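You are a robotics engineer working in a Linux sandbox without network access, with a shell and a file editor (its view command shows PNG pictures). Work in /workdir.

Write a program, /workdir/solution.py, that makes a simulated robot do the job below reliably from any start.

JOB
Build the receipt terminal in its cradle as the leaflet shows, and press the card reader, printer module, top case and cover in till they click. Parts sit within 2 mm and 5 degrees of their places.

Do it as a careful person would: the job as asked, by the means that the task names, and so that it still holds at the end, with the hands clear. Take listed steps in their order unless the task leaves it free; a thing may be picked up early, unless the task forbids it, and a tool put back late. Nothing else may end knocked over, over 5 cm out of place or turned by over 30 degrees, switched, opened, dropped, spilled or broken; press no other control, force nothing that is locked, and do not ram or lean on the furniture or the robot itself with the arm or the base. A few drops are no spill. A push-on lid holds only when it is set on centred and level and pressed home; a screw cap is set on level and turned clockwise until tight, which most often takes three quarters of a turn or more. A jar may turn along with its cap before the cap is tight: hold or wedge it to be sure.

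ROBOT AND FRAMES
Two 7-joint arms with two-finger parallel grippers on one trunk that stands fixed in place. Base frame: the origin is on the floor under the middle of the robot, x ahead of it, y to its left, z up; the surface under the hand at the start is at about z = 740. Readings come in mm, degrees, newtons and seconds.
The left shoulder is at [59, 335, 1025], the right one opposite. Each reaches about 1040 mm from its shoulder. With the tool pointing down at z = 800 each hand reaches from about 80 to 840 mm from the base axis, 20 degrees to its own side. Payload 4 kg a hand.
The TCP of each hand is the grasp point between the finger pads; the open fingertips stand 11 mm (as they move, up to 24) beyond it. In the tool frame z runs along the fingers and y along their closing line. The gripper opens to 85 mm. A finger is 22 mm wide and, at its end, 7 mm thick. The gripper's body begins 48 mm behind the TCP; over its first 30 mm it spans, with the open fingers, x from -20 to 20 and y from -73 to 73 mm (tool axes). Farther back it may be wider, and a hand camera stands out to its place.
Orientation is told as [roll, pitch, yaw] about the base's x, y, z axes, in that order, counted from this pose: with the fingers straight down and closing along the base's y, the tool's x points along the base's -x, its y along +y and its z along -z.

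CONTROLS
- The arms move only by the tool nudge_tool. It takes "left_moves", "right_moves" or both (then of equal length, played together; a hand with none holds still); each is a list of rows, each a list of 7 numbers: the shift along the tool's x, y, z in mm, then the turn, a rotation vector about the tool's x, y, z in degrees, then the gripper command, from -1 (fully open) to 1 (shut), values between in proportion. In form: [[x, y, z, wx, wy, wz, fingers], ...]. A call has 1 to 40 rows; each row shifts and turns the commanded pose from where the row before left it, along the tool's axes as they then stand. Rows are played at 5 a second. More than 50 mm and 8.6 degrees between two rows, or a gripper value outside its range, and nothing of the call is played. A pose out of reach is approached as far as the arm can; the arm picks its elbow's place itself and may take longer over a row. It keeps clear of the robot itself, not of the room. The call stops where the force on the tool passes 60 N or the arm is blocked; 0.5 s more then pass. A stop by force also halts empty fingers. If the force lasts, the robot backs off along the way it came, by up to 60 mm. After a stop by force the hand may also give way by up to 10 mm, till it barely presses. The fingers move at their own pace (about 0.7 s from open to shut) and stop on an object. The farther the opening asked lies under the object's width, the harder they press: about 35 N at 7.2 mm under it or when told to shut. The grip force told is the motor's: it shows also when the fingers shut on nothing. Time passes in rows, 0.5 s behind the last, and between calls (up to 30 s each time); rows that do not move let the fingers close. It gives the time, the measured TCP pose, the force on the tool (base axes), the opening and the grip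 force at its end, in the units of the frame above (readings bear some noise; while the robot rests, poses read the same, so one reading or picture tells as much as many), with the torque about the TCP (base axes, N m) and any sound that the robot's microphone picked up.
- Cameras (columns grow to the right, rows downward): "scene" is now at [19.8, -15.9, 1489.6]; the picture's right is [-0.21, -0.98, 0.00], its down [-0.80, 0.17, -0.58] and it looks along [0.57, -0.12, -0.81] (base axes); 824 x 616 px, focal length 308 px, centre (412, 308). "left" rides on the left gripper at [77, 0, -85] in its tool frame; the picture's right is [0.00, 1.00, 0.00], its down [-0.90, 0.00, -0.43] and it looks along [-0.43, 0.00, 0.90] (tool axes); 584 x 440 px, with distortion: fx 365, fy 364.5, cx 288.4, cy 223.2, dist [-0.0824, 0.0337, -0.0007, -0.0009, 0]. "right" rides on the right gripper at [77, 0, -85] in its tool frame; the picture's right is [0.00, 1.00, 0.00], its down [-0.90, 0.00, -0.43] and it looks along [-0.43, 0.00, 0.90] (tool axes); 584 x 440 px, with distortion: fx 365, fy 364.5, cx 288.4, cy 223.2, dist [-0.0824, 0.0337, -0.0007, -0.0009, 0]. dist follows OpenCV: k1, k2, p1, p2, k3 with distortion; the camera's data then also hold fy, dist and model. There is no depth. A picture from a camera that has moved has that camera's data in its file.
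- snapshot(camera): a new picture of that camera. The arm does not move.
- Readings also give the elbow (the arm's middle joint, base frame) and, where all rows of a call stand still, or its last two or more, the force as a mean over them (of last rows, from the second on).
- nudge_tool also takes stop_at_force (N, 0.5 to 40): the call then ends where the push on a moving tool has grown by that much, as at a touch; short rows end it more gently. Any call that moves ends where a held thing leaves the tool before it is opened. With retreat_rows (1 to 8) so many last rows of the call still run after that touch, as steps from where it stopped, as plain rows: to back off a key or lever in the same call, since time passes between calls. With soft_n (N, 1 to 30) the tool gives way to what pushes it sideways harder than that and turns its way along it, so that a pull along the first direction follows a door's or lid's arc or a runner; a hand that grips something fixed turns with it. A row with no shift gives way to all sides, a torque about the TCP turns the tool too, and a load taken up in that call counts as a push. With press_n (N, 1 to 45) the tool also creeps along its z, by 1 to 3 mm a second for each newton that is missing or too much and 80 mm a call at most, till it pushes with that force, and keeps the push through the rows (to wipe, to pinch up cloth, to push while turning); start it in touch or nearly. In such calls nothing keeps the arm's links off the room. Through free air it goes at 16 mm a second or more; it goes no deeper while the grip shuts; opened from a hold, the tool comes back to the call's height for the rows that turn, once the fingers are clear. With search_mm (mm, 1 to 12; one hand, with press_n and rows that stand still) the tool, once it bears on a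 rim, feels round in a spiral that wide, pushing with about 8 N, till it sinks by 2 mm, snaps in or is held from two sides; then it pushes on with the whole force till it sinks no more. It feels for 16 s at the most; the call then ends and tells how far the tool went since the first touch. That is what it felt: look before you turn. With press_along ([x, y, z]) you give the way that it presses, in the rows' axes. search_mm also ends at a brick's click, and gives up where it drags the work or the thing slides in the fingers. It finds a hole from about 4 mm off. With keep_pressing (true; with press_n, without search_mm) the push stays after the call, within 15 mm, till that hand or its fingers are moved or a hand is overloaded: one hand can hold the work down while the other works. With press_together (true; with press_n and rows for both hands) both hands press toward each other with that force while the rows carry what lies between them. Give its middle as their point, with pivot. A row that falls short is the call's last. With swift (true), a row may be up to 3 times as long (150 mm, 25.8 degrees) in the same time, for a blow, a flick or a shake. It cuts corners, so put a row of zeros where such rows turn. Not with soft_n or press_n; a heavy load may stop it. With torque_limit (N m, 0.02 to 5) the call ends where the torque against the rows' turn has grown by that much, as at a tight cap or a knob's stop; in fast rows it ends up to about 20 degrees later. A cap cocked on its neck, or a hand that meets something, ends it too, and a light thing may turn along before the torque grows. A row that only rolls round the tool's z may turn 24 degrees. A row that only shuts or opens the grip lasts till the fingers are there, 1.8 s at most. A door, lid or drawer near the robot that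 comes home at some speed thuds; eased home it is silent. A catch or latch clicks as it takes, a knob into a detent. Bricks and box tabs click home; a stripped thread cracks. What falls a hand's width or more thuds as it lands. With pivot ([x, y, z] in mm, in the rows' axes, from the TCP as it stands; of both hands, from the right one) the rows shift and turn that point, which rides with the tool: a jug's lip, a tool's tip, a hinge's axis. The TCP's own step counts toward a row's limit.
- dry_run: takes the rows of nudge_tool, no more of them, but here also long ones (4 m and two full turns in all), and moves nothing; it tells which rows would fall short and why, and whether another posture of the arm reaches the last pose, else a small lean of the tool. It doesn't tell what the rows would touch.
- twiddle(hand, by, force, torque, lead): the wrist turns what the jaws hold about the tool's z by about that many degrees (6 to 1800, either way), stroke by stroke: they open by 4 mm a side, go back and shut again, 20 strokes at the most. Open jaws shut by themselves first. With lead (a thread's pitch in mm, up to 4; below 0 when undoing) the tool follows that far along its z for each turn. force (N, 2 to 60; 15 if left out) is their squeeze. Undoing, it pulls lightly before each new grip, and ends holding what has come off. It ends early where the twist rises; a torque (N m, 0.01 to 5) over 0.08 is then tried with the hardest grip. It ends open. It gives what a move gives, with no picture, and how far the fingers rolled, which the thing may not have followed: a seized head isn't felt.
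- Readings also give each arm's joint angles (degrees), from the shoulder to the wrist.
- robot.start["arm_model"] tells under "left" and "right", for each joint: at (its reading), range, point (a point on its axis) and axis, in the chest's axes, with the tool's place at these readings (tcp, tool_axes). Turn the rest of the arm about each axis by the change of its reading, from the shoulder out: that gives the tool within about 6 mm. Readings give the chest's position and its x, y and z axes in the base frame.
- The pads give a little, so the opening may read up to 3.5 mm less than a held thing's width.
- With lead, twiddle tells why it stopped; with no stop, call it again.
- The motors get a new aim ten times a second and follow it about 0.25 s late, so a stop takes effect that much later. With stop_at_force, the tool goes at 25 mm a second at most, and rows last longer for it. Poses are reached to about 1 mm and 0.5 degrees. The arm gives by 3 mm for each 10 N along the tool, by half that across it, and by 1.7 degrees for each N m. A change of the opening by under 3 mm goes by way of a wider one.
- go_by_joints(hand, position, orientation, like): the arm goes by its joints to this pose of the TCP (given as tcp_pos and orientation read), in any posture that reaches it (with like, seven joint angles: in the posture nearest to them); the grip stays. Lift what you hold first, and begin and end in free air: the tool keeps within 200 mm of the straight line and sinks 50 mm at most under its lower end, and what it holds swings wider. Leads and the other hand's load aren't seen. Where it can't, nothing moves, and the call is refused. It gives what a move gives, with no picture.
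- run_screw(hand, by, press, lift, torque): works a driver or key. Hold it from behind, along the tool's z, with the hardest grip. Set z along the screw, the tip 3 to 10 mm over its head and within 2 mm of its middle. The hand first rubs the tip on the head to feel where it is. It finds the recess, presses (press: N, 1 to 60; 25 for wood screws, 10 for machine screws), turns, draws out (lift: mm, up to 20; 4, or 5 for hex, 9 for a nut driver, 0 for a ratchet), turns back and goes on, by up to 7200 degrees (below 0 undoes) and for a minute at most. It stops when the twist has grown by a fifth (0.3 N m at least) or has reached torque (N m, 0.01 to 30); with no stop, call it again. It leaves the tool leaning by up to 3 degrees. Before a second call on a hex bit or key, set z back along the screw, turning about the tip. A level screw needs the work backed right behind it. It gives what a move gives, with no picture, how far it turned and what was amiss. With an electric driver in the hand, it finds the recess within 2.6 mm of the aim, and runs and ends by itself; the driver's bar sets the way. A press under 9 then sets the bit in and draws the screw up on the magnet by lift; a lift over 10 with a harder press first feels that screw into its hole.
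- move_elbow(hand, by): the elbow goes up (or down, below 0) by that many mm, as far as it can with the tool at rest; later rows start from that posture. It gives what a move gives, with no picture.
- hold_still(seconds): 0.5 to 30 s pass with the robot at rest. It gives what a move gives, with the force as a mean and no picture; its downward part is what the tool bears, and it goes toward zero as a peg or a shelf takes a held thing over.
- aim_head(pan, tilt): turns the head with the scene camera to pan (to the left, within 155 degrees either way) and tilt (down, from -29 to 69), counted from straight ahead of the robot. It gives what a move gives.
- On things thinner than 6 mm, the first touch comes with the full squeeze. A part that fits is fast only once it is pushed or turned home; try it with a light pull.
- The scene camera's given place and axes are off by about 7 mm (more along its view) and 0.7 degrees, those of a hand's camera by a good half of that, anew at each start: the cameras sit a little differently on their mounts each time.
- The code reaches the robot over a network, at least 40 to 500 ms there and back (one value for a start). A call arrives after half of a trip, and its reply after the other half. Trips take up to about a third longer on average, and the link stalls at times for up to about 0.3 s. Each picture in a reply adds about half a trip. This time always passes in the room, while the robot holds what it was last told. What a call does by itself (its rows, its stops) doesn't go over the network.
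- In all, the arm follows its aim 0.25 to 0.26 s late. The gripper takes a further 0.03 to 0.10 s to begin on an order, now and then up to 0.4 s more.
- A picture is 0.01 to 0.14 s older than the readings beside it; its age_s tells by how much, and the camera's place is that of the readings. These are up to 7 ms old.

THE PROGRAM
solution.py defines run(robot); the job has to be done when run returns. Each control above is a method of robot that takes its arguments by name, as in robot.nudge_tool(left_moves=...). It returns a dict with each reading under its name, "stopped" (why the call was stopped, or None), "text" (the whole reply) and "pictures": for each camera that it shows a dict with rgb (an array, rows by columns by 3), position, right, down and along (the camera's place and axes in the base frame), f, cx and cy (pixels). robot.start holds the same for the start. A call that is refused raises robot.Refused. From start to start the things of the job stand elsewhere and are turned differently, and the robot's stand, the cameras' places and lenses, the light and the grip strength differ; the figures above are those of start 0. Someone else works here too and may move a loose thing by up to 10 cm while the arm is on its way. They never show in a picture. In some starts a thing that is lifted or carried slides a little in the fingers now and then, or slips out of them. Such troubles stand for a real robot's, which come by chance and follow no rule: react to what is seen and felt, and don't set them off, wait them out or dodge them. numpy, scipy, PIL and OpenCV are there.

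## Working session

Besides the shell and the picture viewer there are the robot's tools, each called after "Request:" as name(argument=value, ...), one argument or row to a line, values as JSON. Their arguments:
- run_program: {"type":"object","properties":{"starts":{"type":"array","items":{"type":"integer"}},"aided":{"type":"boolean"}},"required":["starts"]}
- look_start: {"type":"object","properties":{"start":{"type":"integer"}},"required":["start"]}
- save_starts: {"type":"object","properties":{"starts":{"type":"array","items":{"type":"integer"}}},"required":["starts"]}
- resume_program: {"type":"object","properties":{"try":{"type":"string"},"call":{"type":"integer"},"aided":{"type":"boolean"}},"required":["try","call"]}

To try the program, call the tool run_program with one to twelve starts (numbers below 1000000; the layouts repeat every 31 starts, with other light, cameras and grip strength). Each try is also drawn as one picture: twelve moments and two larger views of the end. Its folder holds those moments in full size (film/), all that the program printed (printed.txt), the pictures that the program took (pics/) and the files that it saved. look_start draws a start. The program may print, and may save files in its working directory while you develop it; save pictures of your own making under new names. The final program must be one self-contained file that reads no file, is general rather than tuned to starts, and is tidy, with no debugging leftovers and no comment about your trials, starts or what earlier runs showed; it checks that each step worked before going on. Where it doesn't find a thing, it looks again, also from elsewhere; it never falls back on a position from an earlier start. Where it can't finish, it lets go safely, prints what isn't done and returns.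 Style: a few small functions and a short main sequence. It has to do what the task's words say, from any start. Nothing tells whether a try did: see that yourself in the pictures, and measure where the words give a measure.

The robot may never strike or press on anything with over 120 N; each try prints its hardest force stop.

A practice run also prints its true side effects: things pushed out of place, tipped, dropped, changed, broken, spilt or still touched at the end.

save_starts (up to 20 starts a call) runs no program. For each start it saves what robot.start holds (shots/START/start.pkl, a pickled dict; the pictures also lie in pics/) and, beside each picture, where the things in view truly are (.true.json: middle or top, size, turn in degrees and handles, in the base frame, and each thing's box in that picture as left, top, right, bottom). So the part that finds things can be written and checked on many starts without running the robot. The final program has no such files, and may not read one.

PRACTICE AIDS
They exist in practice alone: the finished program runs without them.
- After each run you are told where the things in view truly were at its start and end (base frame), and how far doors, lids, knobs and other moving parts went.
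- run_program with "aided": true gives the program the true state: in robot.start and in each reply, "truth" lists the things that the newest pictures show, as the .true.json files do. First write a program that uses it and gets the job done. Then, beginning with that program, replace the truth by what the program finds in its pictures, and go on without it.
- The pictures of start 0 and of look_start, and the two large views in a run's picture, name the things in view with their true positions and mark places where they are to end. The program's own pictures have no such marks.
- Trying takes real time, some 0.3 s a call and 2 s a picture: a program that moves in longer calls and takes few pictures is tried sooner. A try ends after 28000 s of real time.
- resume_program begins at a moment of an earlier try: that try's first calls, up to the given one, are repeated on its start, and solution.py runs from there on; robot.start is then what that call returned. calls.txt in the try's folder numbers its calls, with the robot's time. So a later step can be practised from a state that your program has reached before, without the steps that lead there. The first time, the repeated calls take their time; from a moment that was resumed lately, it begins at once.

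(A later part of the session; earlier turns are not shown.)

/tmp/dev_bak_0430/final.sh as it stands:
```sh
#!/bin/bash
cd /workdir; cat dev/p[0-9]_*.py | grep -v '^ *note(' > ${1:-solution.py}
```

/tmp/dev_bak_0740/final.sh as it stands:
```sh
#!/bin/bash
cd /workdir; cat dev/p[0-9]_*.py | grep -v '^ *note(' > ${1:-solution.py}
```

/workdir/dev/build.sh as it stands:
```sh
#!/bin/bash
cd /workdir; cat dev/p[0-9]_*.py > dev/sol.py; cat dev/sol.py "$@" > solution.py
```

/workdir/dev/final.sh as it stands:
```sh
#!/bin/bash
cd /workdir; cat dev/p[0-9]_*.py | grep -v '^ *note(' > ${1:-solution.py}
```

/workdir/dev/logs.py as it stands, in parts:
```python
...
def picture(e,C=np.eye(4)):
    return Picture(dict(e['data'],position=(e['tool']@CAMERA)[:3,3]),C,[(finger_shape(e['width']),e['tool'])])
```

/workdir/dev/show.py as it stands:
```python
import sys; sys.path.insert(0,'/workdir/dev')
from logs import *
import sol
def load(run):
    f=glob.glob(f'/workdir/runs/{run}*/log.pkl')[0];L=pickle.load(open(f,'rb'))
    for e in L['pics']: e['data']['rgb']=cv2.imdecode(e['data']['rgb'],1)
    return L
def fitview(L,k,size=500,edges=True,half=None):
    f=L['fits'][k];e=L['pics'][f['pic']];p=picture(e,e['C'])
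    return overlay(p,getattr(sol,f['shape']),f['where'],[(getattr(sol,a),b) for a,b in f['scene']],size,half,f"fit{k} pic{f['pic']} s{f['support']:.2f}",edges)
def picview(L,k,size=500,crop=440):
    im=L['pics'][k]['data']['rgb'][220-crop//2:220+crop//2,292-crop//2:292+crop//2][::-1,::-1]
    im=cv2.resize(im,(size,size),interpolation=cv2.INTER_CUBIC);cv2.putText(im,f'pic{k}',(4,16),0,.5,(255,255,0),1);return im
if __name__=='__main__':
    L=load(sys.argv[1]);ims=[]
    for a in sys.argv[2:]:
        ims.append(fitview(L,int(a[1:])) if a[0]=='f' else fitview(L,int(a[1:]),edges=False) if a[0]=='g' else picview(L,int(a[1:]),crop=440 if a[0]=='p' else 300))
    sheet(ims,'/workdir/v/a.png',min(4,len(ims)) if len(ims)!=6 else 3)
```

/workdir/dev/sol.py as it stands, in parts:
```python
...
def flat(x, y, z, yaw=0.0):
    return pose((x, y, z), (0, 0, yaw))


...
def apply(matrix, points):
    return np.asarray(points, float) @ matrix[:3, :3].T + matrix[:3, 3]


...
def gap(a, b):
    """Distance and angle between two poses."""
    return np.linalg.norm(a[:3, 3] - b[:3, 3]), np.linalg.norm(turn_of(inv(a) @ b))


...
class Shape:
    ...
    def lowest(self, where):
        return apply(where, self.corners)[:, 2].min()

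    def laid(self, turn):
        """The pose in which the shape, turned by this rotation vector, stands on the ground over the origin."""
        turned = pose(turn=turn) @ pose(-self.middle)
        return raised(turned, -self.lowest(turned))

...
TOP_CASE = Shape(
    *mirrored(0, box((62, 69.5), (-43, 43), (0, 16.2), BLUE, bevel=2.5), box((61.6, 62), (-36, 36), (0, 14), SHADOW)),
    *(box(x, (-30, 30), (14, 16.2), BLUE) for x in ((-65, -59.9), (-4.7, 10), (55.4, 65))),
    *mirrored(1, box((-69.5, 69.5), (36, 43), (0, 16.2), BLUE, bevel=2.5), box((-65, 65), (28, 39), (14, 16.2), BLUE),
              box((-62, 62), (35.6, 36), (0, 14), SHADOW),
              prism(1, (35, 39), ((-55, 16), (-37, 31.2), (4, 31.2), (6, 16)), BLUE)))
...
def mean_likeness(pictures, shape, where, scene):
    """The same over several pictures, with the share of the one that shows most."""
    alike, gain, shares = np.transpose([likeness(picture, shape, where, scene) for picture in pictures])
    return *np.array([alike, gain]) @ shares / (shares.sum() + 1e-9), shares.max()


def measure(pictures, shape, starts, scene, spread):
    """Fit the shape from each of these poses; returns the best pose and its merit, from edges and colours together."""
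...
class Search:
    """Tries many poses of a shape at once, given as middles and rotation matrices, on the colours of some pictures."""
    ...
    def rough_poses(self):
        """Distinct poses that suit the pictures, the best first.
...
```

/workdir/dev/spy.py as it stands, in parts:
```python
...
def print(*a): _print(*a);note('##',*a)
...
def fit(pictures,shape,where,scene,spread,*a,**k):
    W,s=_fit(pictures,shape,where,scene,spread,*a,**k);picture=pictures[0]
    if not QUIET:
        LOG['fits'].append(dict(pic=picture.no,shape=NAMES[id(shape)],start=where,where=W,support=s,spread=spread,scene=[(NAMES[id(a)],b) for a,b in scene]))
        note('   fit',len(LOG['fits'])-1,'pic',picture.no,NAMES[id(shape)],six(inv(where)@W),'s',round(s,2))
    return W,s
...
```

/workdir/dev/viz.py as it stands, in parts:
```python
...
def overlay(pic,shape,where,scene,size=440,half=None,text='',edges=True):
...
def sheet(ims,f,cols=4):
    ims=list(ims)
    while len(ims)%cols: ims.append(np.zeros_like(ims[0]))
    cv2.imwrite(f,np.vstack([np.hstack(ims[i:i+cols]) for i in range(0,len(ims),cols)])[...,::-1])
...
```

View /workdir/v/a.png

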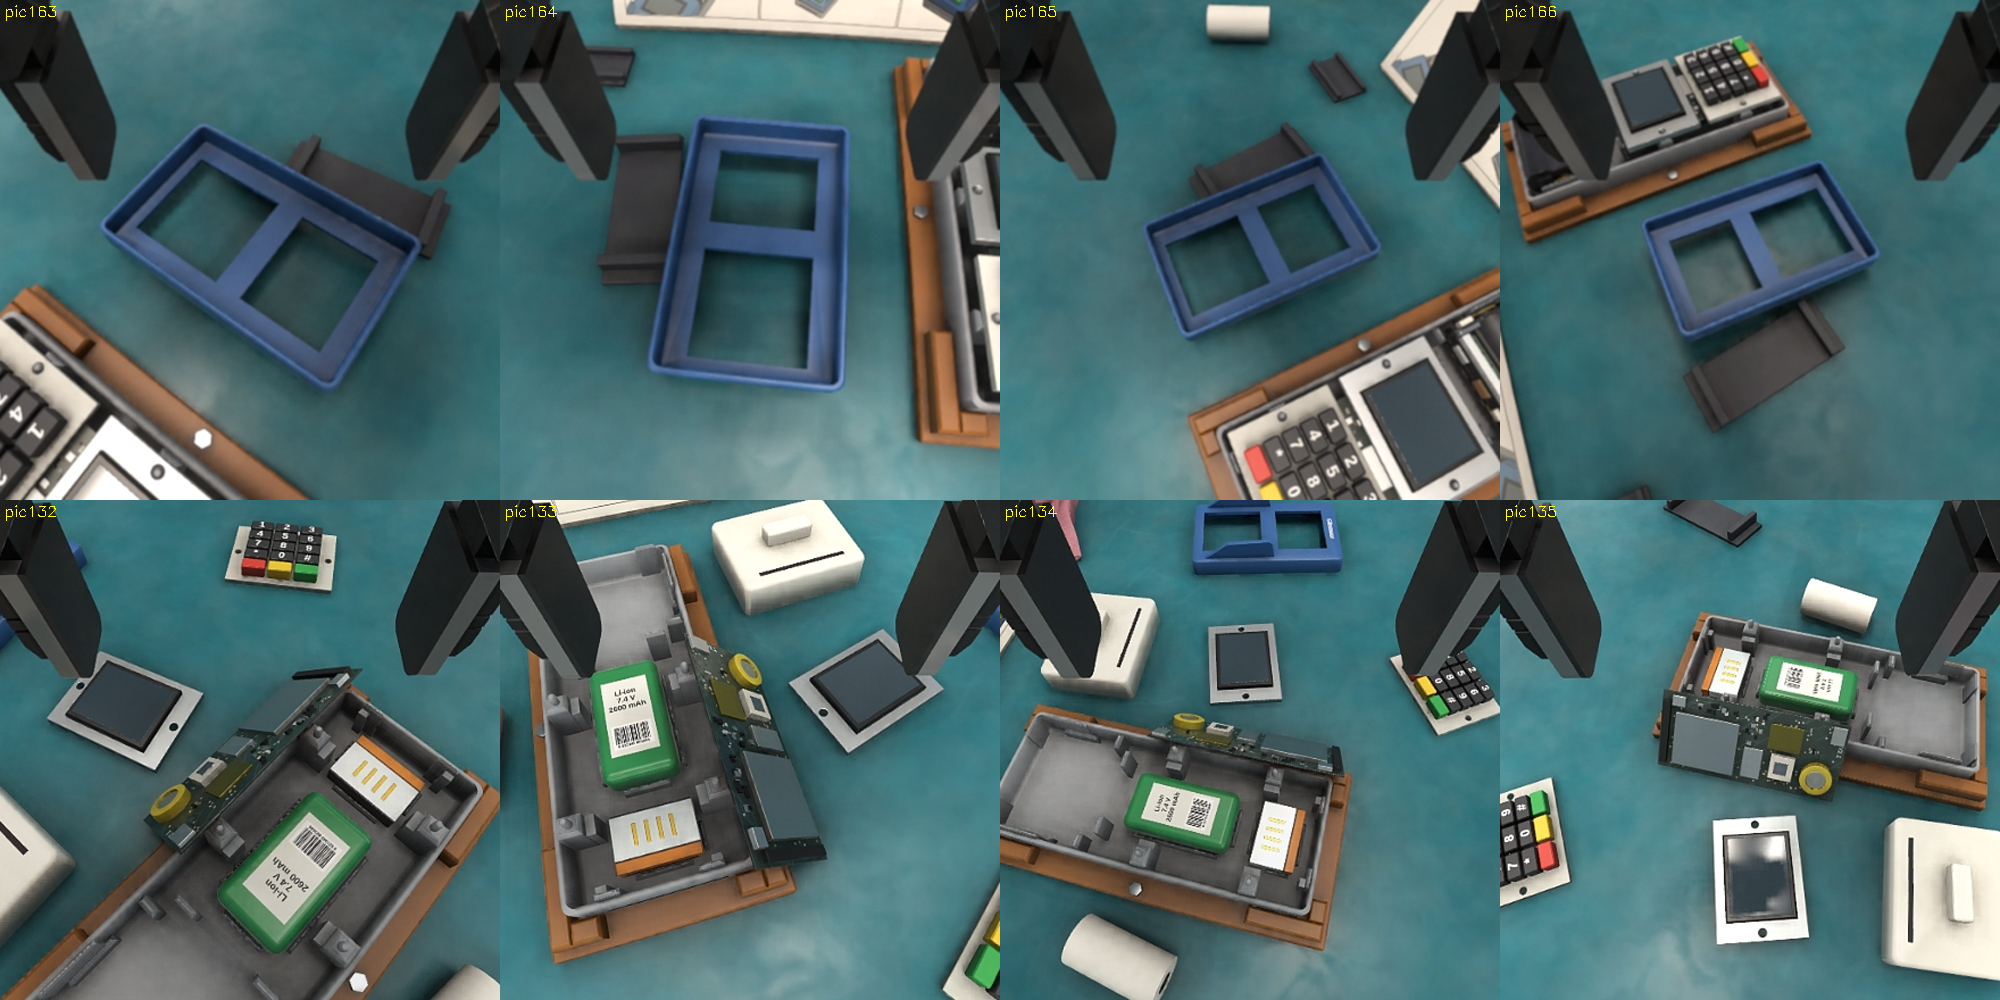

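```bash
cd /workdir; cat dev/mkresume.py dev/resume.py dev/addcase.py; bash dev/build.sh dev/spy.py; cat > /tmp/t.py <<'EOF'
import sys;sys.path.insert(0,'/workdir/dev')
from show import *
L=load('036_start123');f=L['askew'][9]
scene=[(getattr(sol,a),b) for a,b in f['scene']];P=[picture(L['pics'][k],L['pics'][k]['C']) for k in f['pics']]
res=[]
for yaw in (0,180):
  for t in (167,180,193):
    W=flat(562,49,740,yaw)@TOP_CASE.laid((0,t,0))
    W2,s=fit(P,TOP_CASE,W,scene,(3,3,3,7,7,7));W2,m=measure(P,TOP_CASE,[W2],scene,(3,3,3,7,7,7));res.append((m,W2))
    print(yaw,t,round(s,2),round(m,2),np.round(mean_likeness(P,TOP_CASE,W2,scene),2),apply(W2,TOP_CASE.middle).round(1),W2[2,:3].round(2),TOP_CASE.lowest(W2).round(1))
W=max(res,key=lambda r:r[0])[1]
S=Search(P,TOP_CASE,scene);R=S.rough_poses()
for r in R[:14]: print(apply(r,TOP_CASE.middle).round(),r[2,:3].round(2),np.round(gap(r,W)))
sheet([overlay(p,TOP_CASE,W,scene,500,None,'',True) for p in P],'/workdir/v/a.png',4)
EOF
python /tmp/t.py
```

```text
# usage: mkresume.py run askew_index  -> dev/resume.py, prints the call to resume from
import sys; sys.path.insert(0,'/workdir/dev')
from show import *
L=load(sys.argv[1]);f=L['askew'][int(sys.argv[2])];sc=dict((a,b) for a,b in f['scene'])
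C={e['side']:e['C'].round(6).tolist() for e in L['pics']}
sc[f['shape']]=f['where']
open('/workdir/dev/resume.py','w').write(f'''
def get_bearings(bench):
    sc={ {a:b.round(6).tolist() for a,b in sc.items()} };C={C}
    sc={{a:pose(np.array(b)[:3,3],turn_of(np.array(b))) for a,b in sc.items()}}
    bench.cradle,bench.case=sc['NEST'],sc['CASE'];bench.fixtures=[(BOARD_REST,sc['BOARD_REST'])];seated=True
    for h in bench.hands: h.correction=np.array(C[h.side]);h.opening=85
    for p in bench.parts:
        seated&=NAMES[id(p.shape)]!='{f['shape']}';p.where=sc[NAMES[id(p.shape)]];p.seated=seated
_install=install
def install(bench,part):
    if not part.seated: _install(bench,part)
''')
print('call',L['pics'][f['pics'][0]]['call'])

def get_bearings(bench):
    sc={'BENCH': [[1.0, 0.0, 0.0, 0.0], [0.0, 1.0, 0.0, 0.0], [0.0, 0.0, 1.0, 740.0], [0.0, 0.0, 0.0, 1.0]], 'NEST': [[0.999998, -0.001745, 0.0, 595.114738], [0.001745, 0.999998, 0.0, -39.814095], [0.0, 0.0, 1.0, 740.0], [0.0, 0.0, 0.0, 1.0]], 'CASE': [[1.0, -6.2e-05, 0.0, 594.82372], [6.2e-05, 1.0, 0.0, -39.134254], [0.0, 0.0, 1.0, 740.0], [0.0, 0.0, 0.0, 1.0]], 'BOARD_REST': [[0.999424, -0.033933, 0.0, 566.292873], [0.033933, 0.999424, 0.0, 174.637174], [0.0, 0.0, 1.0, 754.0], [0.0, 0.0, 0.0, 1.0]], 'READER': [[0.999788, -0.020396, 0.002763, 516.991736], [0.0204, 0.999791, -0.001538, -39.288904], [-0.002731, 0.001594, 0.999995, 751.581193], [0.0, 0.0, 0.0, 1.0]], 'BATTERY': [[0.999956, -0.002855, 0.008984, 579.017455], [0.002782, 0.999963, 0.008167, -40.217523], [-0.009007, -0.008141, 0.999926, 751.224718], [0.0, 0.0, 0.0, 1.0]], 'BOARD': [[0.999999, 0.000668, 0.000789, 559.702264], [-0.000659, 0.999941, -0.010854, -39.973276], [-0.000796, 0.010854, 0.999941, 770.469749], [0.0, 0.0, 0.0, 1.0]], 'PRINTER': [[0.999587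, -0.00696, -0.027868, 665.803191], [0.007049, 0.99997, 0.003081, -39.562862], [0.027846, -0.003276, 0.999607, 752.064585], [0.0, 0.0, 0.0, 1.0]], 'KEYPAD': [[0.999991, -0.002535, -0.003413, 526.930971], [0.002537, 0.999997, 0.000385, -39.443978], [0.003412, -0.000394, 0.999994, 775.556613], [0.0, 0.0, 0.0, 1.0]], 'DISPLAY': [[0.999918, -0.012778, -4.4e-05, 592.085755], [0.012778, 0.999917, -0.001544, -38.951155], [6.4e-05, 0.001544, 0.999999, 775.645547], [0.0, 0.0, 0.0, 1.0]], 'TOP_CASE': [[0.999968, -0.007796, 0.001993, 559.234699], [0.007798, 0.999969, -0.000939, -39.381325], [-0.001986, 0.000955, 0.999998, 770.544229], [0.0, 0.0, 0.0, 1.0]], 'COVER': [[-0.868006, 0.496554, 0.0, 683.092352], [-0.496554, -0.868006, 0.0, -269.614749], [0.0, 0.0, 1.0, 740.0], [0.0, 0.0, 0.0, 1.0]], 'LEAFLET': [[0.999998, -0.001745, 0.0, 595.114738], [0.001745, 0.999998, 0.0, -39.814095], [0.0, 0.0, 1.0, 740.0], [0.0, 0.0, 0.0, 1.0]], 'ROLL': [[-0.976425, 0.007012, -0.215744, 676.361282], [-0.007323, -0.999973, 0.000644, -41.190498], [-0.215733, 0.002208, 0.97645, 755.921885], [0.0, 0.0, 0.0, 1.0]]};C={'left': [[0.999947, -0.006146, -0.008259, -0.545245], [0.00621, 0.99995, 0.007837, -0.288064], [0.008211, -0.007888, 0.999935, -8.695774], [0.0, 0.0, 0.0, 1.0]], 'right': [[0.999965, -0.008364, 0.000799, -1.480995], [0.008362, 0.999962, 0.002407, -0.333659], [-0.000819, -0.002401, 0.999997, -9.098036], [0.0, 0.0, 0.0, 1.0]]}
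    sc={a:pose(np.array(b)[:3,3],turn_of(np.array(b))) for a,b in sc.items()}
    bench.cradle,bench.case=sc['NEST'],sc['CASE'];bench.fixtures=[(BOARD_REST,sc['BOARD_REST'])];seated=True
    for h in bench.hands: h.correction=np.array(C[h.side]);h.opening=85
    for p in bench.parts:
        seated&=NAMES[id(p.shape)]!='ROLL';p.where=sc[NAMES[id(p.shape)]];p.seated=seated
_install=install
def install(bench,part):
    if not part.seated: _install(bench,part)
import sys; sys.path.insert(0,'/workdir/dev')
from show import *
run,k,*t=sys.argv[1:];L=load(run);a=L['askew'][int(k)];C=pickle.load(open('/workdir/dev/askew_cases.pkl','rb'))
C.append(dict(f=dict(scene=a['scene'],shape=a['shape']),es=[L['pics'][i] for i in a['pics']],name=f"{int(run[:3])}.{run.split('start')[1]}:{k}",vis=1,t=np.array(t,float) if t else apply(a['where'],getattr(sol,a['shape']).middle)))
pickle.dump(C,open('/workdir/dev/askew_cases.pkl','wb'));print(len(C))
0 167 0.27 0.25 [0.26 0.13 1.  ] [565.5  49.3 762. ] [-0.05  0.12 -0.99] 741.6
0 180 0.38 0.28 [0.25 0.16 1.  ] [566.   49.4 758.2] [-0.04 -0.   -1.  ] 742.4
0 193 0.27 0.26 [0.26 0.18 1.  ] [565.3  49.2 761.9] [-0.05 -0.13 -0.99] 741.3
180 167 0.47 0.37 [0.34 0.25 1.  ] [561.2  49.4 758.1] [ 0.05  0.   -1.  ] 740.6
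180 180 0.47 0.37 [0.34 0.25 1.  ] [561.2  49.4 758.1] [ 0.05  0.   -1.  ] 740.6
180 193 0.37 0.32 [0.33 0.25 1.  ] [561.2  49.2 761.7] [ 0.05  0.13 -0.99] 739.4
[560.  49. 771.] [0.06 0.07 1.  ] [ 19. 176.]
[587.  76. 765.] [0.13 0.06 0.99] [ 44. 175.]
[558.  61. 781.] [ 0.03 -0.69  0.72] [  4. 136.]
[584.  77. 770.] [-0.19  0.02  0.98] [ 39. 175.]
[561.  37. 787.] [0.12 0.76 0.63] [  5. 130.]
[551.  60. 782.] [0.03 0.74 0.67] [  9. 177.]
[583.  78. 772.] [-0.09  0.13  0.99] [ 42. 173.]
[562.  66. 792.] [-0.12  0.9   0.41] [ 13. 174.]
[554.  76. 770.] [-0.04  0.23  0.97] [ 31. 176.]
[557.  34. 793.] [ 0.19 -0.76  0.62] [ 11. 167.]
[556.  65. 773.] [-0.13  0.25  0.96] [ 20. 173.]
[502.  49. 763.] [ 0.05 -0.12  0.99] [ 65. 175.]
[584.  73. 789.] [0.07 0.92 0.39] [ 24. 169.]
[588.  89. 764.] [0.06 0.03 1.  ] [ 55. 174.]
```

View /workdir/v/a.png

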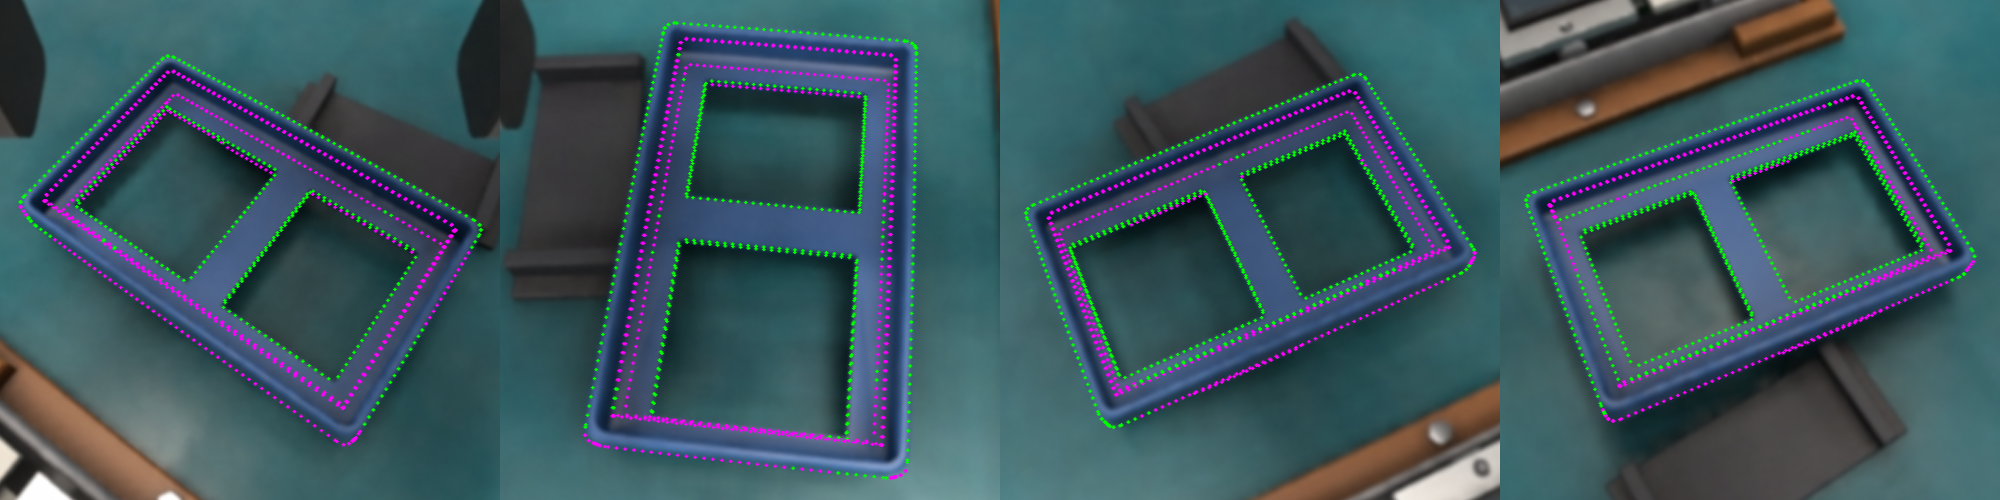

